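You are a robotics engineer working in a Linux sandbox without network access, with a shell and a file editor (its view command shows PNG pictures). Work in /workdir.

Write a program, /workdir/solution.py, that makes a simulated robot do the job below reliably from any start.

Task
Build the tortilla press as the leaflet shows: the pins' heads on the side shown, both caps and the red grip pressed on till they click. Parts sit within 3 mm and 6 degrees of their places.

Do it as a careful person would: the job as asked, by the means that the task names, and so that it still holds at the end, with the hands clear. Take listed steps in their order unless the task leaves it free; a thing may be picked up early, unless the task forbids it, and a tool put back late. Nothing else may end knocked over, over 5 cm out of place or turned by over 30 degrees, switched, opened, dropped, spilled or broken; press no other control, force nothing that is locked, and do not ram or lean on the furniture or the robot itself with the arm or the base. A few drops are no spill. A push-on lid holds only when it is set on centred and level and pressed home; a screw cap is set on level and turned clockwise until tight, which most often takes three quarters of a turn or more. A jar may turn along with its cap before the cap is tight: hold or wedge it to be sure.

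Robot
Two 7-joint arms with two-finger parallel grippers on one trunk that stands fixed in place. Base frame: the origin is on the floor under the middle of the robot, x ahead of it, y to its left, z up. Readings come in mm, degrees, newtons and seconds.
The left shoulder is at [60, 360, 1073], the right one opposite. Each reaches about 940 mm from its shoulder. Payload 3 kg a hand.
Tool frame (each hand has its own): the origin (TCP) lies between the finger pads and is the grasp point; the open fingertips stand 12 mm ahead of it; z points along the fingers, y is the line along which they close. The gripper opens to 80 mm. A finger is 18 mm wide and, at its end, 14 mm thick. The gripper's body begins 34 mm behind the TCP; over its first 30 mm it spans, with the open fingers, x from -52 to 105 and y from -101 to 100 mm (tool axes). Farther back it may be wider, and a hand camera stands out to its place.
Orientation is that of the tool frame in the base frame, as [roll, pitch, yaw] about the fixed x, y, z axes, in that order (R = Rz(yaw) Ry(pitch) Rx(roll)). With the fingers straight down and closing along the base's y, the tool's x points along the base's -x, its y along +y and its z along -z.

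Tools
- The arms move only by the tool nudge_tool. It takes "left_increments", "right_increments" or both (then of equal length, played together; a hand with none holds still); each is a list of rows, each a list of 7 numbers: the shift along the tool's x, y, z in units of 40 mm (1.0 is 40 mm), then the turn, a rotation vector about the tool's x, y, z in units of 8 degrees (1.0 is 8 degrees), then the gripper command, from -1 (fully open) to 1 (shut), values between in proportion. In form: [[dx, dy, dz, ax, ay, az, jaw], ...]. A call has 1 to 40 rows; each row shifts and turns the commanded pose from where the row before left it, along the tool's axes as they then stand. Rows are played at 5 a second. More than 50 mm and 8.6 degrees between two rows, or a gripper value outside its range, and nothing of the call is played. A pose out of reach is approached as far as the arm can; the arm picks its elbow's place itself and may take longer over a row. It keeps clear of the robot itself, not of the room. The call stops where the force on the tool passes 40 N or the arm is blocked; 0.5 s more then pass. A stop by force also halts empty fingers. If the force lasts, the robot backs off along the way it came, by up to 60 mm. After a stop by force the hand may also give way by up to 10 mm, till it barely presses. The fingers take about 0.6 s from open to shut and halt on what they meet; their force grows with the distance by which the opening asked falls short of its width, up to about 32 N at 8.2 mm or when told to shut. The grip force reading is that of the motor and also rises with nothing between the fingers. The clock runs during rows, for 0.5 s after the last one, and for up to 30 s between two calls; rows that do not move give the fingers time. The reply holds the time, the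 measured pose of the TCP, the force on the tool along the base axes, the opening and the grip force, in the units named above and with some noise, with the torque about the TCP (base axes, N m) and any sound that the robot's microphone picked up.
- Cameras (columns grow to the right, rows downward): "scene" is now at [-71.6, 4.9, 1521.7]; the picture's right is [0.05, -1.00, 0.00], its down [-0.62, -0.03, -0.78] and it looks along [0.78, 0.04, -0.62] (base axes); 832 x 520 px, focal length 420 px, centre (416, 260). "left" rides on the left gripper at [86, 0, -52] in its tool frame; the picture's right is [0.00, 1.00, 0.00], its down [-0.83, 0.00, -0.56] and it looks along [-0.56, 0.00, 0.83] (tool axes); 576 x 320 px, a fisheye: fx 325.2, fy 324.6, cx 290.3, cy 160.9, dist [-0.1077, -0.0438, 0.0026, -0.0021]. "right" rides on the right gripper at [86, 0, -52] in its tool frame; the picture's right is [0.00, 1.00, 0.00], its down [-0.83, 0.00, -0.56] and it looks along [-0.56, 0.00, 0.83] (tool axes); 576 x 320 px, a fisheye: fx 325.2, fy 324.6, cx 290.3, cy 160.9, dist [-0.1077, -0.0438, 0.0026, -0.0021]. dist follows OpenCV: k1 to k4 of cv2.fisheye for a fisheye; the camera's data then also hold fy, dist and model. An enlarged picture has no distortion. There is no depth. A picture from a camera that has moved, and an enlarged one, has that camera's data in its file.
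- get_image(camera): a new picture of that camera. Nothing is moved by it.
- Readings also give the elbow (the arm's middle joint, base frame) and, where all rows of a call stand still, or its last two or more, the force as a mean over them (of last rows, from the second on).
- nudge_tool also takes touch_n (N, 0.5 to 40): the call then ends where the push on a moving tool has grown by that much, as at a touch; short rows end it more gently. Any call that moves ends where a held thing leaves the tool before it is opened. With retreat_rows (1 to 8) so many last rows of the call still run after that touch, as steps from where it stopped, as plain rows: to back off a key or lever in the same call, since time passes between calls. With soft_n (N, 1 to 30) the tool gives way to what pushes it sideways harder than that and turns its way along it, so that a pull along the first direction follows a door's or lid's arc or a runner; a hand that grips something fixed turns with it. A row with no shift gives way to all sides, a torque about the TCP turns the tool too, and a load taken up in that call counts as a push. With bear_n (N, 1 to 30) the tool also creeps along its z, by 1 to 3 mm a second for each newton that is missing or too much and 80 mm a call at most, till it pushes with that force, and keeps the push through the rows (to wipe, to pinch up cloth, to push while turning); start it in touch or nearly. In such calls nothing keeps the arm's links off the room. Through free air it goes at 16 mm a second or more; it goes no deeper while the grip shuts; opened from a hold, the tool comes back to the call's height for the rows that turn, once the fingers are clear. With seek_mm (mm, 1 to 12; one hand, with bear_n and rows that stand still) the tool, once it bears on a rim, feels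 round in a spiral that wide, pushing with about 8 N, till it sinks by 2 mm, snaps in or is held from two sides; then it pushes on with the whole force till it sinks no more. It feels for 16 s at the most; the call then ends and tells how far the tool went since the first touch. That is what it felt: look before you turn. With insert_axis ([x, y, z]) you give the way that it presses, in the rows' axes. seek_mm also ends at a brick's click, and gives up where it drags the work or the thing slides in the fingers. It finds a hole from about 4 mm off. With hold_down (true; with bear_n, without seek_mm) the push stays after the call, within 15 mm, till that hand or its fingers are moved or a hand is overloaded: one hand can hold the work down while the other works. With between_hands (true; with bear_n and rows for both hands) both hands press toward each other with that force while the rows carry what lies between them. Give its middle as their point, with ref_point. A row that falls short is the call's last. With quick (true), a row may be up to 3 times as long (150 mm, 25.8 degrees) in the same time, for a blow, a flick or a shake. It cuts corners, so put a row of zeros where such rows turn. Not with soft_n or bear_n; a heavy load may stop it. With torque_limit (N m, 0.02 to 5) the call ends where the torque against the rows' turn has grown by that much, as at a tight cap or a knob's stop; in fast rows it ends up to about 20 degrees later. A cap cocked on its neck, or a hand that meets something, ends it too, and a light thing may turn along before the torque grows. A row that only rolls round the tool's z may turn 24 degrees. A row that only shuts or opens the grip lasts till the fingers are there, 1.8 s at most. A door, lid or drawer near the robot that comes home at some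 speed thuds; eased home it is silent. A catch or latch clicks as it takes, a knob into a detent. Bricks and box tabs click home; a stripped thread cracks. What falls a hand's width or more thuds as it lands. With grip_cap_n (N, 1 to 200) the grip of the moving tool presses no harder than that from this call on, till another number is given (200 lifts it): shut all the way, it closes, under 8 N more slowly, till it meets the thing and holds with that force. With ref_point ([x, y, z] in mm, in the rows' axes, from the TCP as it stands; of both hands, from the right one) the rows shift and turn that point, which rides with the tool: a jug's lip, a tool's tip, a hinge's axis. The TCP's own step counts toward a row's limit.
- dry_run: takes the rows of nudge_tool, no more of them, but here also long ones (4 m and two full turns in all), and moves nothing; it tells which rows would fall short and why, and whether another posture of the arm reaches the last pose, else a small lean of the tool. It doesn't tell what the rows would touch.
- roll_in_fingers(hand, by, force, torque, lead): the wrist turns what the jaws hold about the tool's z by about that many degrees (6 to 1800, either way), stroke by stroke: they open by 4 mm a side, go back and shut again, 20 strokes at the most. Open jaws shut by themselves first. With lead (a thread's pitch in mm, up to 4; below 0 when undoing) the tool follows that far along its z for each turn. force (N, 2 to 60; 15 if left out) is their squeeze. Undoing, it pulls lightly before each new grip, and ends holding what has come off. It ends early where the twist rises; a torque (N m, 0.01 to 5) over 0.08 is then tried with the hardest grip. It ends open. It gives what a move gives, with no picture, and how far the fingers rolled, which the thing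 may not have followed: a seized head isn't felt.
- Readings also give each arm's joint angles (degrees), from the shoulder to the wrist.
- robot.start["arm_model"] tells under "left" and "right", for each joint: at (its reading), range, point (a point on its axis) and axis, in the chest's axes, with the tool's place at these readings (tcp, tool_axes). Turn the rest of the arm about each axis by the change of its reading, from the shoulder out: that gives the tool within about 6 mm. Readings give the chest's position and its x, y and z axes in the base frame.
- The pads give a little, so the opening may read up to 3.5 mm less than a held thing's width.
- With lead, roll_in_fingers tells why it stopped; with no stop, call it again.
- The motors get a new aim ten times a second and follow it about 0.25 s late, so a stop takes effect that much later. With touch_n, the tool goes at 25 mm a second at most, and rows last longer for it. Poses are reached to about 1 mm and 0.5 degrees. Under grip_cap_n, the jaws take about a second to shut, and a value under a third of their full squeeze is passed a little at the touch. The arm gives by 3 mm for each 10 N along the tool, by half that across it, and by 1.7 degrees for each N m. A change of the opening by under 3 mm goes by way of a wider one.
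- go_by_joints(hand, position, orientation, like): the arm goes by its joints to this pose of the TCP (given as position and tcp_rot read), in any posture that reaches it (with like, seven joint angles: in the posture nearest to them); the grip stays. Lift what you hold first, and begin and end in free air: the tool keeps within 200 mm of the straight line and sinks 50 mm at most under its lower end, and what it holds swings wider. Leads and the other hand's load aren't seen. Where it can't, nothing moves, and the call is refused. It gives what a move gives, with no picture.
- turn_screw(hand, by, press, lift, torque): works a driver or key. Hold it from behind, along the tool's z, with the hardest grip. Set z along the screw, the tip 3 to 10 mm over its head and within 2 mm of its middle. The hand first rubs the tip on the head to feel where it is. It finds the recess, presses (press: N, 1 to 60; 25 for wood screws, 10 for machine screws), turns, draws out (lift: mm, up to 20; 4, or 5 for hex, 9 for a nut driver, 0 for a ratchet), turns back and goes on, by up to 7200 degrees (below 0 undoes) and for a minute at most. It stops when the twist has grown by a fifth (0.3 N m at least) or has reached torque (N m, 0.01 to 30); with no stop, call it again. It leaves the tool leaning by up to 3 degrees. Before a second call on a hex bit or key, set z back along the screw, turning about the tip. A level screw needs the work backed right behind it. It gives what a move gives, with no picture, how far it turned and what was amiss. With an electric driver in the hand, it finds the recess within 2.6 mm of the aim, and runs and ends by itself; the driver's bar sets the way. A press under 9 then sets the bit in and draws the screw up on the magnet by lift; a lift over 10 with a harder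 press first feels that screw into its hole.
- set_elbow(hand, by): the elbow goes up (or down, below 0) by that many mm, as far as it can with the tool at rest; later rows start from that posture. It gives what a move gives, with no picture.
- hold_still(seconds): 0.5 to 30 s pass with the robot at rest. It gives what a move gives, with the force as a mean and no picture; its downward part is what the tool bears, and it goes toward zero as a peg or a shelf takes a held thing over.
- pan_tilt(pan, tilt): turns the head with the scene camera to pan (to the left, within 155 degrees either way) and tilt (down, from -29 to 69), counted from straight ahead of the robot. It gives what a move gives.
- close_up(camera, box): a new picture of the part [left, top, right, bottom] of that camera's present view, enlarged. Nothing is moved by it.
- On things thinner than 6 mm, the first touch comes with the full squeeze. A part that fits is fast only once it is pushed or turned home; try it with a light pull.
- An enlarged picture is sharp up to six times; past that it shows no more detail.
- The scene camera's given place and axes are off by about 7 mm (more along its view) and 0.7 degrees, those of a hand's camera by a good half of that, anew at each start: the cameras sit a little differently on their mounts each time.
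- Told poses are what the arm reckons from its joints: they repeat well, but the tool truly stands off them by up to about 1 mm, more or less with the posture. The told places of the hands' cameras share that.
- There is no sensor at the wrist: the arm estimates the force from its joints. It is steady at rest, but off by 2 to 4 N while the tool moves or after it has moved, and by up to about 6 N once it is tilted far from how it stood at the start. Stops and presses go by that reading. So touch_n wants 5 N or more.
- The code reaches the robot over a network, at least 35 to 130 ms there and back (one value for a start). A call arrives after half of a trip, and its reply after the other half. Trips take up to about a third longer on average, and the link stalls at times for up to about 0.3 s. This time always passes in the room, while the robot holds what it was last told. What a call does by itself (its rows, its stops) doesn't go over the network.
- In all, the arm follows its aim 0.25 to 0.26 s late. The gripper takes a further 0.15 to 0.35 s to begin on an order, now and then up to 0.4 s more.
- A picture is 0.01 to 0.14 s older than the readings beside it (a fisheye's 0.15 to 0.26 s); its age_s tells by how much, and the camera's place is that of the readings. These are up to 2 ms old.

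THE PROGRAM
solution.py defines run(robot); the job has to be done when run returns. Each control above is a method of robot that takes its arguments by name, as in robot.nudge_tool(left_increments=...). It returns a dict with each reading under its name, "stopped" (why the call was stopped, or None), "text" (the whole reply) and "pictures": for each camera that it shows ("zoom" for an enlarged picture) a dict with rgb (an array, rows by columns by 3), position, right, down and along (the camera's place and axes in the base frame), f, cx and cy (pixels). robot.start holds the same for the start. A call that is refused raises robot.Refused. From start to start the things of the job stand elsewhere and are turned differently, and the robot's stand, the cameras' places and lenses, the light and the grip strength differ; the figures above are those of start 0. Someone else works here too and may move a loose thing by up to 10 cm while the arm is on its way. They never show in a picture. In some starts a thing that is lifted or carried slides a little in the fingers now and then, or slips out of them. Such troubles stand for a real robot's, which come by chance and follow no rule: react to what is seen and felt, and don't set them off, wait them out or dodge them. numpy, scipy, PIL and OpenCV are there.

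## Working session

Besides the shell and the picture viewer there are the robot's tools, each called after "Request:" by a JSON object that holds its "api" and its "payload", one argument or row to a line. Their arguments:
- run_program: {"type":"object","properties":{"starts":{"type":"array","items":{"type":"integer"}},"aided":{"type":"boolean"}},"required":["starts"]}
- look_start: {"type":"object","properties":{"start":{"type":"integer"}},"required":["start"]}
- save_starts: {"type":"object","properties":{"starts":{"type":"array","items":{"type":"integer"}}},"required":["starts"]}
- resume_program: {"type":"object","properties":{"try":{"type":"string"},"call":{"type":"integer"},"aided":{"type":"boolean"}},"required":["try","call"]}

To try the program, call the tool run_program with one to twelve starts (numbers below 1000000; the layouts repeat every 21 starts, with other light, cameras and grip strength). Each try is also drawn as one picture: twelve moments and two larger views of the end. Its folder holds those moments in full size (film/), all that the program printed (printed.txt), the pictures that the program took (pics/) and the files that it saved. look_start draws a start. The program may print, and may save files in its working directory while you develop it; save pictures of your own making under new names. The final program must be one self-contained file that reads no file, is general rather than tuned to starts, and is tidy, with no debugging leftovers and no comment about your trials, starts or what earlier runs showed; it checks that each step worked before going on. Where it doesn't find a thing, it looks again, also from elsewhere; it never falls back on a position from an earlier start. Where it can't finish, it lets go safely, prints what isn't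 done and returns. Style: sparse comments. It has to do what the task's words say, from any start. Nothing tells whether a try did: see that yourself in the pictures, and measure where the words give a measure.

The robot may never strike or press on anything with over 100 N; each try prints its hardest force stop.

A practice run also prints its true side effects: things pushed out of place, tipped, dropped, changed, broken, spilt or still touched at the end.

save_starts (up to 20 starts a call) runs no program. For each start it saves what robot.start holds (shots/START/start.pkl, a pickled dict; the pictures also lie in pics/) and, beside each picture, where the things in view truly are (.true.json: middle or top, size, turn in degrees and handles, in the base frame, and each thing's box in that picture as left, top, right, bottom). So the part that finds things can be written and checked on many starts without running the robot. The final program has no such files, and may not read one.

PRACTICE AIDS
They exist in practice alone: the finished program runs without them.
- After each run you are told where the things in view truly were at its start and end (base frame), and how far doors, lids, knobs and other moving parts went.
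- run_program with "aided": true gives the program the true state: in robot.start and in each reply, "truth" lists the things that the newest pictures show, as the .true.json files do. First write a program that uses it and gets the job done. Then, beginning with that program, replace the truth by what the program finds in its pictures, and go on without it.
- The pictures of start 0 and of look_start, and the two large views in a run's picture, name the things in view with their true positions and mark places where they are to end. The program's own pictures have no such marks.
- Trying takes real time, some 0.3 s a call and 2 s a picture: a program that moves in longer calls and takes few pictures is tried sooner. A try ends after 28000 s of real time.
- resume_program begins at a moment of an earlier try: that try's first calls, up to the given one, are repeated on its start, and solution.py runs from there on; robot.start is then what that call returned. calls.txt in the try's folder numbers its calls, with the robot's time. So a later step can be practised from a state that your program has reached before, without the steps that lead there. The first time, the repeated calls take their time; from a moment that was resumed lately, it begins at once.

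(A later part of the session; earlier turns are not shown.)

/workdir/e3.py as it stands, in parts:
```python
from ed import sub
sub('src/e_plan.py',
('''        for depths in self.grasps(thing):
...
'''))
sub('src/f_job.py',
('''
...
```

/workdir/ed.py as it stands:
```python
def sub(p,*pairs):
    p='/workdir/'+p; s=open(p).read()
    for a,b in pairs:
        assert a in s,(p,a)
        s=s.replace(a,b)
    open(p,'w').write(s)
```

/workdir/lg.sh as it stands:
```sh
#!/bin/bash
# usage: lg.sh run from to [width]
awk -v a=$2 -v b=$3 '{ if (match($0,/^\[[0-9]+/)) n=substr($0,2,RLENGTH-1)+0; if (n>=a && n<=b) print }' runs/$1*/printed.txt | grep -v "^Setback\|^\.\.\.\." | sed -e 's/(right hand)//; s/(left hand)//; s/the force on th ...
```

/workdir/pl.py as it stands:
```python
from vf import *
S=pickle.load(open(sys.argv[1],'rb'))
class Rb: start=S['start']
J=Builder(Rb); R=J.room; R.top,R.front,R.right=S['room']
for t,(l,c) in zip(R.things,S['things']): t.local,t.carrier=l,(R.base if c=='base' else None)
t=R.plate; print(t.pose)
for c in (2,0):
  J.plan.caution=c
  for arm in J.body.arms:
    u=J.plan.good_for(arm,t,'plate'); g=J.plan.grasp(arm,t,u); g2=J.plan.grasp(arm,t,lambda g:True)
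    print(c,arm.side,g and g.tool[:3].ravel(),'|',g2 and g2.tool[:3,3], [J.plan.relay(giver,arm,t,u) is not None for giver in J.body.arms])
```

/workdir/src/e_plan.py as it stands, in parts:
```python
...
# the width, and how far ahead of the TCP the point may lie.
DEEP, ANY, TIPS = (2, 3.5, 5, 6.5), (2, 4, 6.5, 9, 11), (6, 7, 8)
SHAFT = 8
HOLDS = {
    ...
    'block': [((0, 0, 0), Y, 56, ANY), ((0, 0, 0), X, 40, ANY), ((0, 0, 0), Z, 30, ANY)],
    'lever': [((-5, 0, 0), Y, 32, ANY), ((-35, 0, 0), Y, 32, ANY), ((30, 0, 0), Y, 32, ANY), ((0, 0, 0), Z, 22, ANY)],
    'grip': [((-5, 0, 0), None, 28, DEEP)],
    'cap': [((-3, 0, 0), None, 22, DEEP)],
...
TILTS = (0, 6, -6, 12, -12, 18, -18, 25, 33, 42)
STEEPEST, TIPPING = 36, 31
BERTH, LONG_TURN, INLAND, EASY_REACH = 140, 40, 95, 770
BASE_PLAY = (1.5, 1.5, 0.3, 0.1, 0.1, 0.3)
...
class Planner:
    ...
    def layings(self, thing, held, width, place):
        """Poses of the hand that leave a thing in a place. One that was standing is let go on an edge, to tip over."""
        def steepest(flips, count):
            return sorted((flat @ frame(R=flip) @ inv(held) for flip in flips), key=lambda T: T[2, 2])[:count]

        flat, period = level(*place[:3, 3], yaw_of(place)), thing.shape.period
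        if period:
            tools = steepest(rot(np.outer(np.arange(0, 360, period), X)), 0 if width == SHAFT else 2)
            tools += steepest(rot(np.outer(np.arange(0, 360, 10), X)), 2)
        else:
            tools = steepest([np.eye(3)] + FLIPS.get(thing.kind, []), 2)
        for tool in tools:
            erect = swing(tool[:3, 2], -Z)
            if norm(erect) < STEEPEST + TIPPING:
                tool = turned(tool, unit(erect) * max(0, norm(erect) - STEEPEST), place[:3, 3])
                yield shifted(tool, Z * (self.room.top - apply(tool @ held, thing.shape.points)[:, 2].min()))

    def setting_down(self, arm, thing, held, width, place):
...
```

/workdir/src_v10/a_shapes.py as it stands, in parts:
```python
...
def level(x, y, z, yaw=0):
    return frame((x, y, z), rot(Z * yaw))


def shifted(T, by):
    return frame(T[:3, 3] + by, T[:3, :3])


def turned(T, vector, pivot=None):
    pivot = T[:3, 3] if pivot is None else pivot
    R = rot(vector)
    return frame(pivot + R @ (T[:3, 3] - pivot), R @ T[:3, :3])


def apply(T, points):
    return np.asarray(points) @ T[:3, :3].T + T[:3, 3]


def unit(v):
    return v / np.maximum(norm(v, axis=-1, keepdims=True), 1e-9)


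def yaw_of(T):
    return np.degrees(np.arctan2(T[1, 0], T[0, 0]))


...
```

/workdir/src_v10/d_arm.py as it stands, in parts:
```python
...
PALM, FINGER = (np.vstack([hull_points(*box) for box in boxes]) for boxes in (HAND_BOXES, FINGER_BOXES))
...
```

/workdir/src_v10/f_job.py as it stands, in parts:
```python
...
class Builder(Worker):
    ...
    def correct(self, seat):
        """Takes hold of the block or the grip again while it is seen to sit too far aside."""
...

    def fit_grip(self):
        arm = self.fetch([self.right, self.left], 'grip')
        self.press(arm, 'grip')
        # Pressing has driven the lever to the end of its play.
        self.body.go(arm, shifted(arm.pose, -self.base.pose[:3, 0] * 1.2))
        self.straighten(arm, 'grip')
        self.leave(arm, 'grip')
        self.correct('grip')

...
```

View /workdir/pics/a.png

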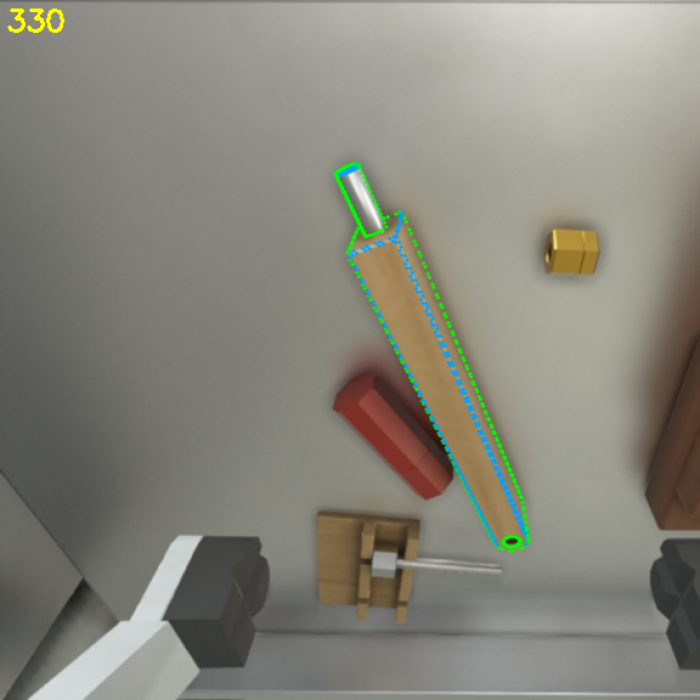

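```bash
cd /workdir; for r in runs/0[2-4]*; do awk -v r=$(basename $r) '/   holds /{k=$4; t=$2+0} /nudge.*held thing left/{ if (k!="") {match($0,/\[[ 0-9.-]+\] F/); print k, $2-t, substr($0,RSTART,RLENGTH-2)} }' $r/printed.txt; done | awk '{c[$1]++; s[$1]=s[$1]" "$2} END {for (k in c) print k, c[k], s[k]}'; echo; grep -l "END 8" runs/0[2-4]*/printed.txt | wc -l; for f in $(grep -l "END 8" runs/0[34]*/printed.txt); do echo "$(grep 'error block True' $f | tail -1 | sed 's/.*True \[\([^]]*\)\].*/\1/' | awk '{printf "%.1f", sqrt($1*$1+$2*$2)}')/$(grep 'END 8' $f | sed 's/.* bb \([0-9.]*\).*/\1/')"; done | sort -r | head -24 | tr '\n' ' '; echo; grep "error plate\|error block\|STEP\|SETBACK\|straighten\|correct" runs/047_start5/printed.txt | sed -n '/STEP block/,/STEP high pin/p' | cut -c1-90 | head -30
```

```text
cap 37  4 4 5 3 3 4 2 6 5 5 76 3 4 3 3 7 3 4 2 35 5 3 4 7 132 4 3 3 3 3 3 82 42 3 5 4 2
block 16  3 7 4 3 7 3 4 6 4 5 3 3 20 6 3 8
plate 12  121 3 132 160 119 118 111 140 115 2 129 3
pin 14  2 6 5 2 31 38 6 45 3 29 65 69 49 4
lever 7  3 41 2 4 3 3 3
grip 10  3 6 2 5 5 3 2 2 2 5

88
3.0/1.3 2.6/3.3 2.5/3.2 1.8/2.4 1.7/2.3 1.6/1.2 1.5/[493 912s] END 8 [] cpu 6 1.3/0.6 1.2/1.2 1.2/0.8 1.1/1.4 1.1/1.1 1.1/0.8 1.1/0.5 1.0/0.4 1.0/0.3 1.0/0.2 0.9/1.0 0.9/0.7 0.9/0.7 0.9/0.6 0.8/1.2 0.8/1.2 0.8/1.0 
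[185 359s] STEP block cpu 35
[189 363s]    error plate True [ 1.2  0.2 -0. ] 0.2702620614720135 err [-0.2  0.9 -0.2] ya
[191 368s] SETBACK the block is not where it was
[202 383s]    error plate True [ 0.9  0.5 -0. ] 0.20201803056086545 err [-0.3  1.2  0.2] y
[202 383s] STEP block cpu 39
[206 386s]    error plate True [ 0.9  0.3 -0. ] 0.2544759353404788 err [-0.3  1.1  0.1] ya
[229 427s] straighten left block
[237 438s]    error block True [0.1 0.1 0. ] 0.12284720211265704 err [-0.5  0.2  0.5] yaw 
[237 438s] correct block
[237 438s] STEP lever cpu 42
[255 470s] SETBACK the right hand did not get to its place (stopped in row 9 (right hand):
[255 470s] SETBACK the lever has slipped out of the hand
[266 485s]    error plate True [-0.5  1.  -0. ] 0.09502678949192915 err [ 0.2  1.5 -0.2] y
[266 485s]    error block True [0.1 0.8 0. ] 0.08714139826351908 err [ 0.5  1.8 -0.1] yaw 
[266 485s] STEP lever cpu 48
[312 568s] STEP high pin cpu 62
```

```bash
cd /workdir; ./lg.sh 047_start5 267 340 170 | grep -v "match\|fit \|measure\|^\[[0-9]* [0-9]*s\] \(leaflet\|rest\|top\|cap\|pin\|grip\|lever\|base\) " | cut -c1-130 | head -48; for f in $(grep -l "END 8" runs/0[34]*/printed.txt); do grep 'END 8' $f | grep -q "bb \(2\.[3-9]\|3\.\)" && echo $f $(grep "error block True" $f | sed 's/^\[\([0-9]*\).*True \[\([^]]*\)\].*/\1:(\2)/' | tr -s ' ' | cut -c1-22) $(grep STEP $f | awk '{print $1 $4 $5}' | tr -d '[' | sed 's/cpu//' | tail -6); done | cut -c1-420
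```

```text
[268 494s] inspect right lever 25 0.7
[271 494s] -> [753.1 -38.8 926.8] -0.9 err [0.1 0.2 0.8] yaw 14 tilt 90
[271 494s] locate lever
[272 501s] inspect right lever 25 0.7
[275 501s] -> [752.9 -38.7 927.1] -0.8 err [-0.1 0.3 1.1] yaw 14 tilt 90
[275 501s] draw_out
[276 509s] inspect right lever 14
[279 509s] -> [753.3 -38.6 926.7] -1.0 err [0.3 0.4 0.7] yaw 14 tilt 90
[282 519s] nudge 19 t5 r [753.5 -38.4 949. ] F[-0.6 -0.2 0.4] w0.0 stopped in row 19 : TOUCH
[283 521s] nudge 7 {'bear_n': 6} r [770. -46.6 948.9] F[-3.4 0.4 6.3] w0.0 
[284 523s] locate lever
[285 525s] inspect right lever 25 0.7
[288 525s] -> [769.4 -47.5 927.2] -0.9 err [ 0.4 -0.5 1.2] yaw 0 tilt 90
[288 525s] pick right lever
[289 529s] inspect right lever 14
[291 529s] -> [769.5 -47.8 926.7] -0.9 err [ 0.5 -0.8 0.7] yaw 0 tilt 90
[292 532s] inspect right lever 5
[294 532s] -> [770.3 -47.5 926.5] -0.9 err [ 1.3 -0.5 0.5] yaw 0 tilt 90
[297 539s] nudge 11 t8 r [765. -47.4 928.7] F[-2.4 0.2 -0.9] w48.1 
[300 544s] holds lever w 31.9 [-5.2 0. 2.5] joints [ 9.3 52.9 25.7 59.4 -21.7 72.1 33.5]
[300 544s] slide_in right lever 1.5 -2.5
[301 550s] sight right lever
[304 550s] in base [-2.5 1.1 43. ] r[-0.2 0. 0. ] err [ 0.5 -0.3 1.2] yaw 18 tilt 90 | base err [0.6 0. 1.4] yaw 0 tilt 0
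[307 558s] nudge 26 t8 r [ 631.3 90.9 1011.7] F[-0.4 0.6 -1. ] w31.9 
[307 558s] butt_lever right
[308 561s] nudge 16 t6 r [ 634.2 91. 1011.6] F[-1.1 0.3 -1.3] w31.9 stopped in row 10 : TOUCH
[309 562s] let_go right base 130
[312 568s] error lever True [-0.3 -0.2 0. ] 0.12979252054491927 err [ 1. -0.6 0.2] yaw 1 tilt 90 | base err [ 1. -0.3 1.4] yaw 0 t
[312 568s] STEP high pin cpu 62
[312 568s] pick right pin
[313 570s] go_by_joints [ 22.1 40.4 29.5 53. -18.3 90.9 44.9] like [40.7 37.8 -4.6 53.2 3. 89.6 36.7] got [40.6 37.9 -4.5 52.9 2.9
[314 573s] inspect right pin 14
[315 573s] -> [ 811.2 -145.9 930.5] 50.2 err [-0. -0.2 0.5] yaw -31 tilt 90
[316 576s] inspect right pin 5
[317 576s] -> [ 811.3 -146.7 930.5] 49.8 err [ 0.1 -1. 0.5] yaw -31 tilt 90
[320 582s] nudge 11 t8 r [ 784. -180. 934.2] F[-1.7 0.6 -0.4] w32.9 
[323 587s] holds pin w 21.1 [-41.3 -0.1 12.8] joints [ 11.8 36.9 1.2 84.8 8.9 49. -42.7]
[323 587s] slide_in right high pin -2.5 -7
[324 591s] DROP high pin [ 18.2 -101.6 92.2]
[326 594s] SETBACK dropped high pin
[326 594s] free_hands
[326 594s] SETBACK the pin has slipped out of the hand
[326 594s] let_go right
[329 602s] overview
[333 602s] plate [630.7 91.7 947.8] 0 err [ 0.7 0.6 -0.2] yaw 0 tilt 0
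[333 602s] block [703. 91.7 983. ] -180 err [ 1. 0.7 -0. ] yaw 0 tilt 0
[333 602s] review
[333 602s] locate base
runs/032_start61/printed.txt 184:( 1.6 -0.7 0. ) 294:( 1.6 -0.5 0. ) 332:( 1.6 -1.1 0. ) 356:( 1.6 -0.6 0. ) 360:( 1.6 -0.9 0. ) 395:( 1.6 -0.5 0. ) 184lever 217highpin 257highcap 294highcap 328grip 356grip
runs/032_start66/printed.txt 179:( 1.8 -0.6 0. ) 307:( 1.8 -0.7 0. ) 339:( 1.8 -0.4 0. ) 122lowcap 158block 179lever 208highpin 247highcap 303grip
runs/032_start67/printed.txt 255:( 1.4 -2.1 0. ) 409:( 1.4 -1.9 0. ) 459:( 1.4 -2.1 0. ) 507:( 1.4 -2.1 0. ) 532:( 1.4 -2. 0. ) 536:( 1.4 -2.1 0. ) 582:( 1.4 -2.1 0. ) 279highpin 307highcap 409highcap 459highcap 503grip 532grip
runs/047_start5/printed.txt 237:(0.1 0.1 0. ) 266:(0.1 0.8 0. ) 338:(-0.4 0.5 0. ) 364:( 1.1 -1.3 0. ) 440:( 1.1 -1.8 0. ) 478:( 1.2 -1.2 0. ) 542:( 1.5 -1.7 0. ) 571:( 1.1 -2.1 0. ) 575:( 1.5 -1.8 0. ) 606:( 1.6 -2. 0. ) 364highpin 400highcap 440highcap 478highcap 538grip 571grip
```

```bash
cd /workdir; for r in runs/0[2-4]*; do awk -v r=$(basename $r) '/ top .* front /{for(i=1;i<=NF;i++) if($i=="front") fr=$(i+1)} /   holds /{k=$4; t=$2+0} /slide_base/{k=""} /nudge.*held thing left/{ if (k=="grip") {match($0,/\[[ 0-9.-]+\] F/); p=substr($0,RSTART+1,RLENGTH-4); split(p,a," "); print r, k, $2-t, "inland", a[1]-fr, "y", a[2], "z", a[3]} }' $r/printed.txt; done; grep -l "holds grip" runs/0[2-4]*/printed.txt | wc -l
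```

```text
021_start35 grip 3 inland 65.2 y -123.1 z 1072.8
029_start44 grip 6 inland 107.4 y 87.8 z 1076.
029_start44 grip 2 inland 139.6 y 12.9 z 1016.6
029_start48 grip 5 inland 94.6 y 38. z 1076.4
032_start45 grip 5 inland 175.8 y -21.7 z 1074.5
032_start45 grip 3 inland 209.1 y -82.4 z 1038.6
032_start45 grip 2 inland 235 y -115.4 z 1073.6
032_start61 grip 2 inland 203.6 y -219.3 z 1032.1
032_start67 grip 2 inland 147.1 y -138.4 z 1063.6
040_start93 grip 5 inland 139.4 y -29.1 z 1076.2
92
```

```bash
cd /workdir; python3 - <<'E'
from ed import sub
sub('src/e_plan.py',("""DEEP, ANY, TIPS = (2, 3.5, 5, 6.5), (2, 4, 6.5, 9, 11), (6, 7, 8)
""","""DEEP, ANY, TIPS, TOP = (2, 3.5, 5, 6.5), (2, 4, 6.5, 9, 11), (6, 7, 8), (15,)
"""),("""    'lever': [((-5, 0, 0), Y, 32, ANY), ((-35, 0, 0), Y, 32, ANY), ((30, 0, 0), Y, 32, ANY), ((0, 0, 0), Z, 22, ANY)],
""","""    'lever': [((x, 0, 0), Y, 32, ANY) for x in (-5, -35, 30)] + [((x, 0, 0), Z, 22, TOP) for x in (5, -25, 35, -45)],
"""),("""STEEPEST, TIPPING = 36, 31
""",""),("""        flat, period = level(*place[:3, 3], yaw_of(place)), thing.shape.period
""","""        flat, period = level(*place[:3, 3], yaw_of(place)), thing.shape.period
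        lean, tipping = (43, 49) if thing.kind == 'lever' else (36, 31)
"""),("""            if norm(erect) < STEEPEST + TIPPING:
                tool = turned(tool, unit(erect) * max(0, norm(erect) - STEEPEST), place[:3, 3])
                yield shifted(tool, Z * (self.room.top - apply(tool @ held, thing.shape.points)[:, 2].min()))
""","""            if norm(erect) < lean + tipping:
                tool = turned(tool, unit(erect) * max(0, norm(erect) - lean), place[:3, 3])
                lowest = apply(tool @ held, thing.shape.points)[:, 2].min()
                if thing.kind == 'lever':
                    lowest = min(lowest, (apply(tool, PALM[:, :3])[:, 2] - PALM[:, 3]).min() - 2)
                yield shifted(tool, Z * (self.room.top - lowest))
"""))
sub('src/f_job.py',("""    def fit_grip(self):
        arm =""","""    def fit_grip(self):
        self.correct('block')
        arm ="""))
E
awk 'length>120' src/*.py; sed -i "s/^t=R.plate; print(t.pose)/K=sys.argv[2]; t=[x for x in R.things if x.kind==K][0]; t.handled=True; print(t.pose)/; s/good_for(arm,t,'plate')/good_for(arm,t,K)/" pl.py; ls runs/047_start2/ck_lever* runs/047_start5/ck_grip*; python3 pl.py $(ls runs/047_start2/ck_lever_34*) lever
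```

```text
runs/047_start2/ck_lever_294.pkl
runs/047_start2/ck_lever_327.pkl
runs/047_start2/ck_lever_345.pkl
runs/047_start2/ck_lever_363.pkl
runs/047_start2/ck_lever_381.pkl
runs/047_start2/ck_lever_399.pkl
runs/047_start2/ck_lever_417.pkl
runs/047_start5/ck_grip_538.pkl
runs/047_start5/ck_grip_571.pkl
[[   0.94    0.      0.34  680.27]
 [   0.34    0.     -0.94 -106.86]
 [  -0.      1.      0.    931.52]
 [   0.      0.      0.      1.  ]]
2 left None | [ 656.78 -115.4   946.54] [True, True]
2 right None | [ 656.78 -115.4   946.54] [True, True]
0 left None | [ 656.78 -115.4   946.54] [True, True]
0 right None | [ 656.78 -115.4   946.54] [True, True]
```

```bash
cd /workdir && ls && cat dev.cfg && cat odds.cfg && cat mk.sh build.py && wc -l src/*.py
```

```text
a1.py
a2.py
a3.py
a4.py
a5.py
build.py
cache
cal.py
ck.py
d1.py
dbg.py
dev.cfg
dev.py
dr.py
e1.py
e2.py
e3.py
ed.py
fake.py
fc.py
fc2.py
fk.out
fk.sh
fl1.py
fl2.py
h1.py
hook.py
hook_drop.py
ik1.py
ik2.py
ik3.py
k1.py
lf.py
lg.sh
lib0.py
m1.pkl
m1.py
m2.pkl
m2.py
m3.pkl
m3.py
meas.py
mk.sh
mont.py
ms.py
o1.txt
o2.txt
odds.cfg
ph.py
ph2.py
ph3.py
ph4.py
ph5.py
pics
pl.py
pn.py
prof.py
runs
sheet.py
shots
sol_clean_041.py
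sol_keep.py
solution.py
src
src_v1
src_v10
src_v2
src_v3
src_v4
src_v5
src_v6
src_v7
src_v8
src_v9
st.py
start0
sv.py
t1.py
t2.py
t3.py
t4.py
tile.py
vf.py
w1.py
zs.py


{'low pin':2,'low cap':0.5,'high pin':2,'high cap':0.5,'grip':0.6, 'block':0.3,'lever':0.5}
#!/bin/bash
python3 build.py dev.py; sed -i 's/in_a_row < 9:/in_a_row < 7:/' solution.py
import glob,sys
s=''.join(open(f).read() for f in sorted(glob.glob('/workdir/src/[a-h]_*.py')))
for extra in sys.argv[1:]: s+='\n\n'+open(extra).read()
open('/workdir/solution.py','w').write(s)
compile(s,'solution.py','exec')
   305 src/a_shapes.py
   207 src/b_vision.py
   288 src/c_room.py
   274 src/d_arm.py
   428 src/e_plan.py
   671 src/f_job.py
  2173 total
```

```bash
cd /workdir && cat src/f_job.py
```

```text
# ---------------------------------------------------------------- looking at parts and moving them about

class Worker:
    def __init__(self, robot):
        self.body, self.room = Body(robot), Room()
        self.plan, self.base = Planner(self.room), self.room.base
        self.left, self.right = self.body.arms
        self.ready = False

    def travel(self, arm, goal, then=None):
        first, joints, rest = self.plan.way(arm, goal, 22 if arm.load else 36, goal if then is None else then)
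        if first:
            self.body.follow(arm, first)
        if joints is not None:
            self.body.swing_elbow(arm, joints)
            if any(self.plan.link_gap(arm, posture) < 4 for posture in arm.track(arm.joints, rest)):
                raise Setback(f'the {arm.side} elbow has no room')
        self.body.follow(arm, rest or [goal])
        self.check_load(arm)

    def check_load(self, arm):
        if arm.load and arm.opening < 0.7 * arm.width - 2:
            thing, arm.load = arm.load, None
            thing.lose()
            raise Setback(f'the {thing.kind} has slipped out of the hand')

    def park(self, arm):
        goal = PARKING[arm.sign]
        if apart(arm.pose, goal)[0] > 20:
            self.travel(arm, goal)
        joints = arm.posture(goal)
        if norm(arm.elbow(joints) - arm.elbow(arm.joints)) > 90:
            self.body.swing_elbow(arm, joints)

    def first_look(self, attempt):
        body, room = self.body, self.room
        for thing in room.things:
            thing.local = None
        for arm in body.arms:
            arm.asked = 80
        body.play({arm: arm.leg(arm.pose, PARKING[arm.sign], 36) for arm in body.arms}, 1)
        pan, tilt = HEAD_POSES[attempt % len(HEAD_POSES)]
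        body.call('pan_tilt', pan=pan, tilt=tilt)
        for arm in body.arms:
            body.calibrate(arm)
        shot = body.panorama(750)
        room.find_counter(shot)
        for thing in (room.leaflet, self.base):
            if not room.find(shot, thing, 10):
                raise Setback(f'the {thing.kind} is not in view')
        seen = self.base.pose
        self.base.pose = level(*seen[:2, 3], room.top, yaw_of(seen))
        self.locate(self.base, slack=3)
        room.top = self.base.pose[2, 3]
        body.scene_error = room.register(shot, frame(seen[:3, 3], self.base.pose[:3, :3]))
        shot.pose = shot.pose @ body.scene_error
        room.find_counter(shot)
        room.find(shot, room.leaflet, 2)
        room.survey(shot)
        self.ready = True

    def overview(self):
        for arm in self.body.arms:
            self.park(arm)
        self.room.survey(self.body.panorama(self.room.front + 230))

    def look_about(self, kind):
        """Looks along the counter with the hands' cameras for a part that the head does not see."""
        room = self.room
        thing = next(t for t in room.things if t.kind == kind and t.local is None)
        ys = np.arange(room.right + 110, 750, 190)
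        for y in [np.clip(thing.lost_at[1], ys[0], ys[-1]), *sorted(ys, key=lambda y: abs(y - thing.lost_at[1]))]:
            arm, middle = self.left if y > 50 else self.right, np.array([room.front + 170, y, room.top])
            if (goal := self.plan.viewpoint(arm, middle, 340)) is not None:
                self.park(self.body.other(arm))
                arm.asked = 80
                self.travel(arm, goal)
                if room.find(self.body.shoot(arm, middle + grid([-190, 190], [-170, 170], [0])), thing, 1, True):
                    return thing
        raise Setback(f'no {kind} is to be seen')

    def inspect(self, arm, thing, reach, slack=0.7):
        """Finds a loose thing near where it was, with the camera of a hand."""
        shot = self.body.shoot(arm, apply(thing.pose, thing.shape.corners + np.sign(thing.shape.corners) * reach))
        if reach < 8 or (thing is self.base and self.ready):
            T, merit = self.room.match(shot, thing, thing.pose, reach, reach, slack)
        else:
            T, merit = self.room.reconsider(shot, thing, reach, slack)
        if merit < 0.5:
            self.room.misses.append((thing.kind, thing.pose[:3, 3]))
            raise Setback(f'the {thing.kind} is not where it was')
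        if thing.shape.radius > 100:
            ends = apply(T, thing.shape.centre + np.outer([-0.85, 0.85], X * thing.shape.hi[0]))
            details = [self.body.shoot(arm, cube(end, 36), 260) for end in ends if arm.sees(end)]
            T = self.room.settle([shot] + details, thing, T, 1.5, slack)[0]
        thing.pose = T
        if thing in self.room.on_rest():
            self.room.rest.pose = self.room.rest_under(thing)
        return shot

    def locate(self, thing, reach=25, slack=0.7, arm=None):
        """Takes a hand's camera to a loose thing to find it more exactly."""
        arm = arm or (self.left if thing.pose[1, 3] > 0 else self.right)
        self.park(self.body.other(arm))
        goal = self.plan.viewpoint(arm, apply(thing.pose, thing.shape.centre) - (18, 0, 10), 260)
        if goal is None:
            self.room.misses += [(thing.kind, thing.pose[:3, 3])] * 2
            raise Setback(f'the {thing.kind} is out of reach')
        arm.asked = 80
        self.travel(arm, goal)
        return self.inspect(arm, thing, reach, slack)

    def refit(self, shot, thing, sigmas, reach=2.5):
        """Adjusts the pose of a thing of the press in a picture that may show only a part of it."""
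        T, support = fit([shot], thing.shape, thing.pose, sigmas, reach, self.base.pose[:3, :3],
                         cover=self.room.cover(thing))
        if support > 0.5:
            thing.pose = T
        return support > 0.5

    def way_out(self, thing):
        """The shift that frees a part: along its seat if it is in one, else up."""
        local = inv(self.base.pose) @ thing.pose
        for seat, (home, way, distance) in SEATS.items():
            offset = (home - local)[:3, 3]
            if seat.endswith(thing.kind) and norm(np.cross(offset, way)) < 5 and -12 < offset @ way < distance - 6:
                return self.base.pose[:3, :3] @ way * (offset @ way - distance)
        return np.zeros(3)

    def seize(self, arm, thing, usable):
        """Closes a hand on a thing and gives the grasp; None if a closer look leaves no usable one."""
        body = self.body
        self.park(body.other(arm))
        arm.asked = 80
        grasp = self.plan.grasp(arm, thing, usable)
        for share, reach in ((1, 14), (0.4, 5)):
            if grasp:
                self.travel(arm, self.plan.within_reach(arm, backed(grasp.tool, grasp.back * share)), grasp.tool)
                before = thing.pose
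                self.inspect(arm, thing, reach)
                same = max(apart(before, thing.pose)) < 2.5 and Grasp(thing.pose @ inv(grasp.held), thing, grasp.width)
                grasp = self.plan.grasp(arm, thing, usable) or same
        if not grasp:
            return None
        body.set_jaws(arm, grasp.opening)
        if apart(arm.pose, backed(grasp.tool, 26))[0] > 8:
            self.travel(arm, backed(grasp.tool, 26), grasp.tool)
        body.trim(arm, backed(grasp.tool, 26), 0.9)
        if body.feel(arm, grasp.tool, 8, 3):
            raise Setback(f'the fingers met something on their way to the {thing.kind}')
        body.trim(arm, grasp.tool, 0.9)
        body.shut(arm)
        if not grasp.width - 6 < arm.opening < grasp.width + 2.5:
            raise Setback(f'the fingers did not close on the {thing.kind}')
        return grasp

    def take(self, arm, thing, usable):
        if grasp := self.seize(arm, thing, usable):
            thing.attach(arm)
            thing.local = shifted(thing.local, -Y * apply(thing.local, inv(grasp.held)[:3, 3])[1])
            arm.load, arm.width, thing.handled = thing, grasp.width, True
        return bool(grasp)

    def pick(self, arm, thing, usable):
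        if taken := self.take(arm, thing, usable):
            self.lift(arm)
        return taken

    def lift(self, arm):
        out = self.way_out(arm.load)
        self.body.go(arm, shifted(arm.pose, out if out.any() else Z * 22), 6)
        self.check_load(arm)

    def let_go(self, arm, carrier=None, back=60):
        if thing := arm.load:
            thing.attach(carrier)
        arm.load = None
        self.body.set_jaws(arm, min(80, arm.opening + 12))
        self.body.go(arm, self.plan.within_reach(arm, backed(arm.pose, back)), 10)

    def put_down(self, arm, wanted=None):
        """Lays the held part in the place that is wanted, or else as near as can be."""
        thing = arm.load
        self.look_in_hand(arm, [self.body.shoot(arm, apply(thing.pose, thing.shape.corners * 1.3))])
        places = [] if wanted is None else [wanted]
        places += itertools.islice(self.plan.places(thing, [*places, arm.pose][0][:3, 3], arm), 300)
        neat = ((self.plan.setting_down(arm, thing, thing.local, arm.width, place), place) for place in places)
        anyhow = ((self.plan.dropping(arm, place), None) for place in places[::8])
        tool, place = next((way for way in itertools.chain(neat, anyhow) if way[0] is not None), (None, None))
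        if tool is None:
            raise Setback(f'there is no place to put the {thing.kind} down')
        self.travel(arm, shifted(tool, Z * 16))
        self.body.feel(arm, shifted(tool, -Z * 1.5), 6, 1.2)
        self.body.go(arm, shifted(arm.pose, Z * 0.8))
        self.check_load(arm)
        self.let_go(arm, back=40)
        thing.pose, thing.handled = place, place is None
        if place is None:
            raise Setback(f'the {thing.kind} could not be put down level')

    def free_hands(self):
        """Puts down what the hands hold and takes them away from the counter."""
        for arm in sorted(self.body.arms, key=lambda a: a.load is not None):
            with contextlib.suppress(Setback):
                self.check_load(arm)
                if arm.load:
                    self.lift(arm)
                    self.put_down(arm)
            with contextlib.suppress(Setback):
                if arm.load:
                    self.body.feel(arm, shifted(arm.pose, Z * (self.room.top + 12 - arm.pose[2, 3])), 6, 2)
                if arm.load or arm.pose[2, 3] < self.room.top + 160:
                    self.let_go(arm)
            with contextlib.suppress(Setback):
                self.park(arm)

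    def look_in_hand(self, arm, shots):
        """Finds how the part lies between the fingers; it may have slid or swung in them."""
        thing, axes, middle = arm.load, arm.pose[:3, :3], arm.pose[:3, 3]
        shape, cover = thing.shape, self.room.cover(thing)
        if shape.period and abs(thing.local[1, 0]) < 0.1:
            flat = turned(thing.local, swing(thing.local[:3, 0], thing.local[:3, 0] * (X + Z)), np.zeros(3))
            thing.local = shifted(flat, -Y * flat[1, 3])
        rolls = [thing.pose @ frame(R=rot(X * a)) for a in (spread(1, 1) * shape.period / 3 if shape.period else [0])]
        swings = spread(16, 1.5 if shape.radius > 100 else 4)
        guesses = [turned(T, axes[:, 1] * a, middle) for T in rolls for a in swings]
        slides = grid(spread(9, 1.3), [0], spread(9, 1.3)) @ axes.T
        starts = [thing.pose] + [T for _, T in search(shots[0], shape, guesses, slides, 1.3, cover, 2)]
        play = (2, 0.4, 1.5, 1.5 if shape.period else 0.02, 1, 0.4)

        def best_fit(poses, bonus):
            found = [fit(shots, shape, T, play, 2, axes, pivot=middle, cover=cover) for T in poses]
            return max(found, key=lambda f: f[1] + bonus * (f is found[0]))

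        T, support = best_fit(starts, 0.1)
        if support < 0.8 and thing.kind == 'pin':
            # The bright stripe along the shaft can pass for its edge.
            tips = apply(arm.pose, Z * 5)
            T, support = best_fit([turned(T, axes[:, 1] * a, tips) for a in (0, -3.5, 3.5, -7, 7)], 0.05)
        if support > 0.45:
            thing.pose = T
        return support > 0.45

    def slide_base(self, yaw, wanted_y):
        """Drags the base to the front of the counter and turns it to a yaw; tells whether there was a way."""
        body, base = self.body, self.base
        for _ in range(6):
            paths = list(itertools.islice(self.plan.slides(yaw, np.clip(base.pose[1, 3], wanted_y, wanted_y + 35)), 3))
            if paths and apart(paths[0][-1], base.pose)[0] < 18 and abs(wrap(yaw - yaw_of(base.pose))) < 7:
                break
            drags = [(self.plan.drag(body.arms, path), len(path)) for path in paths]
            if not any(drag[3] for drag, _ in drags):
                return False
            arm, hold, opening, path = next((drag for drag, whole in drags if len(drag[3]) > min(whole - 1, 12)),
                                            max((drag for drag, _ in drags), key=lambda drag: len(drag[3])))
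            self.park(body.other(arm))
            arm.asked = 80
            self.travel(arm, backed(base.pose @ hold, 75), base.pose @ hold)
            self.inspect(arm, base, 10)
            body.trim(arm, backed(base.pose @ hold, 50), 1)
            if body.feel(arm, base.pose @ hold, 8):
                raise Setback('the fingers met something on their way to the base')
            body.shut(arm, opening)
            if arm.opening < 26:
                raise Setback('the fingers did not close on the base')
            # The hand takes a part of the weight, so that the base slides without jerks.
            raised = [shifted(T @ hold, Z * (2.5 if opening else 5)) for T in path]
            stopped = body.play({arm: raised + [path[-1] @ hold]}, 2)
            T = arm.pose @ inv(hold)
            base.pose = level(*T[:2, 3], base.pose[2, 3], yaw_of(T))
            self.let_go(arm)
            if stopped and 'left the tool' not in stopped:
                raise Setback('the base met something')
            self.locate(base, arm=arm)
        return True


# ---------------------------------------------------------------- the job

class Builder(Worker):
    def __init__(self, robot):
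        super().__init__(robot)
        self.fitted, self.rest_drawn = {}, False

    def fetch(self, arms, seat):
        """Gets a part for a seat into one of these hands."""
        kind = seat.split()[-1]
        parts = [t for t in self.room.known(*self.fitted.values()) if t.kind == kind] or [self.look_about(kind)]
        parts.sort(key=lambda t: not self.way_out(t).any())
        if kind == 'lever' or self.room.is_propped(parts[0], parts[0].pose):
            self.locate(parts[0])
        remedies = [lambda: self.locate(parts[0])]
        remedies += [lambda: self.draw_out(options), lambda: self.make_room(parts[0])] * 2
        for _ in range(9):
            options = [(arm, thing, self.plan.good_for(arm, thing, seat)) for thing in parts for arm in arms]
            for option in options:
                if self.plan.grasp(*option) and self.pick(*option):
                    return option[0]
            if not self.bring_nearer(options):
< truncated lines 302-381 >
..., 300))
        if support > 0.5 and apart(T, base.pose)[0] < 7:
            far.pose = base.pose @ inv(T) @ far.pose
            shots += [far] if thing.kind != 'cap' else []
        elif not seen:
            raise Setback('the base is not where it was')
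        if not self.look_in_hand(arm, shots):
            raise Setback(f'the {thing.kind} is not seen in the hand')

    def aim(self, arm, seat):
        """The pose of the hand when the part that it holds is home."""
        tool = self.plan.seating(arm, arm.load, arm.load.local, arm.width, seat, self.footing(seat))
        if tool is None:
            raise Setback(f'the {arm.load.kind} is held badly')
        return shifted(tool, self.base.pose[:3, 0] * AIM_OFF.get(seat, 0))

    def line_up(self, arm, seat):
        """Brings the held part in line with its seat; gives the hand's pose at home and the way in."""
        _, way, distance = SEATS[seat]
        for look in range(5):
            self.check_load(arm)
            tool, inward = self.aim(arm, seat), self.footing(seat)[:3, :3] @ way
            staged = shifted(tool, -inward * (distance + (0 if look else 8)))
            error = (staged - arm.pose)[:3, 3]
            settled = look and norm(np.cross(error, inward)) < 1.5 and apart(staged, arm.pose)[1] < 1
            if look == 0 or apart(staged, arm.pose)[1] > 20:
                self.travel(arm, staged, tool)
            else:
                self.body.trim(arm, staged)
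            if settled or look == 4:
                return tool, inward
            self.sight(arm, seat)

    def slide_in(self, arm, seat, depth, enough, helper=None):
        """Slides the held part to a depth from home; where it catches, it is drawn back and tried a little aside."""
        post = helper and helper.pose
        for offset in ((0, 0), (0, 0), (0, 1.4), (0, -1.4), (1.3, 0), (-1.3, 0), (0, 2.8), (0, -2.8)):
            tool, inward = self.line_up(arm, seat)
            start = arm.pose
            tool = shifted(tool, offset[0] * tool[:3, 1] + offset[1] * np.cross(inward, tool[:3, 1]))
            if any(offset):
                self.body.trim(arm, shifted(tool, -inward * SEATS[seat][2]))
            self.body.feel(arm, shifted(tool, inward * depth), 8, 1.5)
            self.check_load(arm)
            yielded = (helper.pose - post)[:3, 3] @ inward if helper else 0
            if (arm.pose - tool)[:3, 3] @ inward - yielded > enough:
                return tool, inward
            self.body.go(arm, start, 5)
            if yielded > 1:
                self.body.feel(helper, post, 6, 0.7)
        if seat == 'high pin':
            self.fitted.pop('lever').attach(None)
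        raise Setback(f'the {seat} does not go in')

    def press(self, arm, seat, helper=None):
        """Pushes the held part on, against the other hand if there is one, till it clicks."""
        body, clicks, post = self.body, self.body.clicks, helper and helper.pose
        tool, inward = self.slide_in(arm, seat, -3, -5.5, helper)
        idle = arm.force
        if body.clicks == clicks:
            body.feel(arm, shifted(tool, inward), 7, 0.5)
        for _ in range(24):
            self.check_load(arm)
            beyond, push = (arm.pose - tool)[:3, 3] @ inward, (idle - arm.force) @ inward
            if body.clicks > clicks or beyond > 6 or push > 25:
                break
            steps = {arm: [shifted(arm.pose, inward * 0.7)]}
            if helper:
                lag = 0.7 if push > helper.force @ inward + 6 else np.clip((helper.pose - post)[:3, 3] @ inward, 0, 1)
                steps[helper] = [shifted(helper.pose, -inward * lag)]
            if body.play(steps):
                break
        eased = np.clip((idle - arm.force) @ inward * 0.15, 0, 3)
        body.play({hand: [shifted(hand.pose, inward * by)] for hand, by in ((arm, -eased), (helper, eased)) if hand})
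        if body.clicks <= clicks:
            body.feel(arm, shifted(tool, -inward * SEATS[seat][2]), 20, 3)
            raise Setback(f'the {seat} did not click')

    def straighten(self, arm, seat):
        """Brings the plate or the lever into line with the base, by the held part that is on it."""
        home, under, hinge = SEATS[seat][0], self.fitted[UNDER[seat]], HINGES[UNDER[seat]]
        ways, play = (X + Y, 1.3) if seat == 'block' else (Y, 0)

        def offset():
            return (inv(self.base.pose) @ arm.load.pose - home)[:3, 3] * ways

        before, height = offset(), arm.pose[2, 3] + 0.6
        for goal in (-unit(before) * play, 0) if norm(before) > 0.7 else ():
            for _ in range(3):
                miss = self.base.pose[:3, :3] @ (goal - offset())
                target = shifted(arm.pose, miss + Z * (height - arm.pose[2, 3]))
                if norm(miss) < 0.4 or self.body.feel(arm, target, 8, 0.7):
                    break
        under.local = turned(under.local, Z * np.degrees((offset() - before)[1] / (home[0, 3] - hinge[0])), hinge)

    def correct(self, seat):
        """Takes hold of the block or the grip again while it is seen to sit too far aside."""
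        thing = self.fitted[seat]

        def usable(grasp):
            return abs(grasp.tool[:3, 1] @ self.base.pose[:3, 1]) > 0.9

        for _ in range(2):
            aside = norm(self.error(thing, seat)[0] * (X + Y if seat == 'block' else Y))
            arm = aside > 1.9 and next((a for a in self.body.arms if self.plan.grasp(a, thing, usable)), None)
            if not arm or not self.take(arm, thing, usable):
                break
            self.straighten(arm, seat)
            self.leave(arm, seat)

    def butt_lever(self, arm):
        """Brings the lever's hole in line with the posts' by touching the stop behind them."""
        along, aimed = self.base.pose[:3, 0], shifted(arm.pose, -self.base.pose[:3, 0] * AIM_OFF['lever'])
        touched = self.body.feel(arm, shifted(aimed, along * 6 + Z * 0.5), 6, 0.6)
        self.body.go(arm, shifted(arm.pose, -along * 1.8) if touched else aimed)
        arm.load.pose = shifted(arm.load.pose, along * (SEATS['lever'][0] - inv(self.base.pose) @ arm.load.pose)[0, 3])

    def measure(self, shot, thing, seat):
        """Finds a part on the press; tells whether it is seen in its seat. A pin may stand out, a hinged part swing."""
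        shape, (home, way, _), believed = thing.shape, SEATS[seat], thing.local
        guesses, shifts = [believed, frame(home[:3, 3], believed[:3, :3])], np.zeros((1, 3))
        if shape.period:
            guesses = [T @ frame(R=rot(X * shape.period * k / 3)) for T in guesses for k in range(3)]
            shifts = np.outer(np.arange(-30 if thing.kind == 'pin' else -6, 7, 1.2), self.base.pose[:3, :3] @ way)
        elif seat in HINGES:
            guesses = [turned(believed, Z * a, HINGES[seat]) for a in spread(6, 0.3)]
        guesses = [self.base.pose @ T for T in guesses]
        (_, thing.pose), = search(shot, shape, guesses, shifts, 1.2, self.room.cover(thing), 1)
        spin = 10 * abs(way) if shape.period else np.zeros(3)
        seen = self.refit(shot, thing, (2, 3, 0.5, *(1.5 + spin)), 3)
        offset, angle = self.error(thing, seat, apply(inv(home), HINGES[seat]) if seat in HINGES else None)
        if not seen or norm(np.cross(offset, way) if thing.kind == 'pin' else offset) > 4 or angle > 5:
            thing.local = believed
            return False
        if not shape.period:
            upright = turned(thing.local, swing(thing.local[:3, 2], np.sign(thing.local[2, 2]) * Z))
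            thing.local = frame((*upright[:2, 3], home[2, 3]), upright[:3, :3])
        return True

    def error(self, thing, seat, point=None):
        """How a part's middle, or another point of it, lies from its place, and how far the part is turned."""
        home, T = SEATS[seat][0], thing.local
        offset = apply(T - home, thing.shape.centre if point is None else point)
        if thing.shape.period:
            return offset, norm(swing(T[:3, 0], home[:3, 0]))
        return offset, min(apart(T @ frame(R=flip), home)[1] for flip in [np.eye(3)] + FLIPS.get(thing.kind, []))

    def leave(self, arm, seat):
        """Lets go of a part and looks whether it is in its seat, if need be also from higher up."""
        thing, clicks = arm.load, self.body.clicks
        self.let_go(arm, self.base, 130 if thing.shape.radius > 100 else 70)
        for look in range(2):
            if look:
                self.locate(self.base, arm=arm)
            pose, corners = thing.pose, thing.shape.corners
            shot = self.body.shoot(arm, apply(pose, corners * 1.2 + np.sign(corners) * 25))
            self.refit(shot, self.base, BASE_PLAY)
            thing.pose = pose
            if seen := self.measure(shot, thing, seat):
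                break
        if self.body.clicks < clicks or not (seen or seat in PRESSED):
            self.fitted.pop(seat, None)
            thing.attach(None)
            raise Setback(f'the {seat} is not in its place')
        self.fitted[seat] = thing

    def bring_base_round(self, first):
        """The base is to stand in reach, with its low posts toward the robot and room for a hand beside the lever."""
        room, (x, y), yaw = self.room, self.base.pose[:2, 3], yaw_of(self.base.pose)
        if first or abs(x - room.front - BERTH) > 30 or abs(yaw) > 14 or not -140 < y < 215:
            beside = [t.pose[1, 3] + 192 for t in room.known() if t.kind in ('lever', 'grip') and t.carrier is None]
            if not self.slide_base(0, min(max([0, *beside]), 175)) and abs(yaw_of(self.base.pose)) > 25:
                raise Setback('there is no way to turn the base')

    def fit_plate(self):
        plate, yaw = self.room.plate, yaw_of(self.base.pose)
        usable = self.plan.good_for(self.left, plate, 'plate')
        if plate.local is not None and not (self.room.is_propped(plate, plate.pose)
                                            or self.plan.grasp(self.left, plate, usable)):
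            self.slide_base(yaw - wrap(yaw, 180), self.base.pose[1, 3])
        self.fit_loose([self.left, self.right], 'plate')

    def fit_loose(self, arms, seat):
        arm = self.fetch(arms, seat)
        self.slide_in(arm, seat, *((-2.5, -7) if arm.load.kind == 'pin' else (1.5, -2.5)))
        if seat in UNDER:
            self.straighten(arm, seat)
        if seat == 'lever':
            self.butt_lever(arm)
        self.leave(arm, seat)
        if seat == 'block':
            self.correct(seat)

    def back_pin(self, arm, seat):
        """Pushes a pin home with the shut fingers of a hand and keeps them there."""
        body, pin = self.body, self.fitted[seat]
        out = Y * (12 + max(0, -self.error(pin, seat)[0][1]))
        head = apply(SEATS[seat][0], X * -48.5)
        holds = [frame(head - R @ (-8, 0, 11), R) for R in (pointing(-90, 30, lean) for lean in (15, 25, 5, 35))]
        hold = next((h for h in holds if self.plan.fits(arm, self.base.pose @ shifted(h, -out), [0])), None)
        if hold is None:
            raise Setback('the head of the pin is out of reach')
        arm.asked = 80
        self.travel(arm, backed(self.base.pose @ shifted(hold, -out), 60))
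        self.refit(body.shoot(arm, cube(apply(self.base.pose, head), 70)), self.base, (2, 2, 0.6, 0.1, 0.1, 0.5))
        body.set_jaws(arm, 0)
        before = self.base.pose @ shifted(hold, -out)
        body.trim(arm, backed(before, 25))
        if body.feel(arm, before, 8, 2):
            raise Setback('the fingers met something on their way to the pin')
        body.feel(arm, self.base.pose @ shifted(hold, Y), 6, 0.7)
        if (inv(self.base.pose) @ arm.pose - hold)[1, 3] < -7:
            raise Setback('the pin does not go home')
        pin.local = shifted(pin.local, -Y * self.error(pin, seat)[0][1])

    def fit_cap(self, seat):
        arm, helper, across = self.fetch([self.left], seat), self.right, self.base.pose[:3, 1]
        self.travel(arm, shifted(self.aim(arm, seat), across * 50))
        self.back_pin(helper, seat.replace('cap', 'pin'))
        self.press(arm, seat, helper)
        self.body.go(helper, backed(shifted(helper.pose, -across * 8), 40), 6)
        self.park(helper)
        self.leave(arm, seat)

    def fit_grip(self):
        self.correct('block')
        arm = self.fetch([self.right, self.left], 'grip')
        self.press(arm, 'grip')
        # Pressing has driven the lever to the end of its play.
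        self.body.go(arm, shifted(arm.pose, -self.base.pose[:3, 0] * 1.2))
        self.straighten(arm, 'grip')
        self.leave(arm, 'grip')
        self.correct('grip')

    def step(self, seat):
        if seat == 'plate':
            return self.fit_plate()
        self.bring_base_round(seat == 'low pin')
        if seat in UNDER:
            self.review()
        if seat == 'grip':
            return self.fit_grip()
        if seat.endswith('cap'):
            return self.fit_cap(seat)
        self.fit_loose([self.left, self.right] if seat == 'block' else [self.right, self.left], seat)

    def review(self):
        """Looks over the press; a loose part that has left its seat counts as not fitted."""
        shot = self.locate(self.base)
        seen = [seat for seat, thing in self.fitted.items() if self.measure(shot, thing, seat)]
        last = next(reversed(self.fitted), 'grip')
        if last not in seen and last not in PRESSED:
            self.fitted.pop(last).attach(None)
            raise Setback(f'the {last} has left its place')
        return seen

    def build(self):
        setbacks = in_a_row = 0
        while len(self.fitted) < len(SEATS) and setbacks < 40 and in_a_row < 9:
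            try:
                if not self.ready:
                    self.first_look(setbacks)
                elif in_a_row:
                    self.free_hands()
                    self.overview()
                    if self.fitted:
                        self.review()
                self.step(next(seat for seat in SEATS if seat not in self.fitted))
                in_a_row = 0
            except Exception as setback:
                print(f'Setback: {setback}.')
                setbacks, in_a_row = setbacks + 1, in_a_row + 1
            self.plan.caution = np.clip(3 - in_a_row, 0, 2)
        self.finish()

    def sits_true(self, seat):
        """Whether a part is within the tolerance. A pin or a cap can only be off along its axis."""
        offset, angle = self.error(self.fitted[seat], seat)
        return norm(offset * (Y if seat.endswith(('pin', 'cap')) else 1)) <= TOLERANCE[0] and angle <= TOLERANCE[1]

    def finish(self):
        undone = [seat for seat in SEATS if seat not in self.fitted]
        with contextlib.suppress(Setback):
            undone = undone or [seat for seat in self.review() if not self.sits_true(seat)]
        if self.ready:
            self.free_hands()
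        print(f'Not in place: {", ".join(undone)}.' if undone else 'The press is built.')


def run(robot):
    Builder(robot).build()
```

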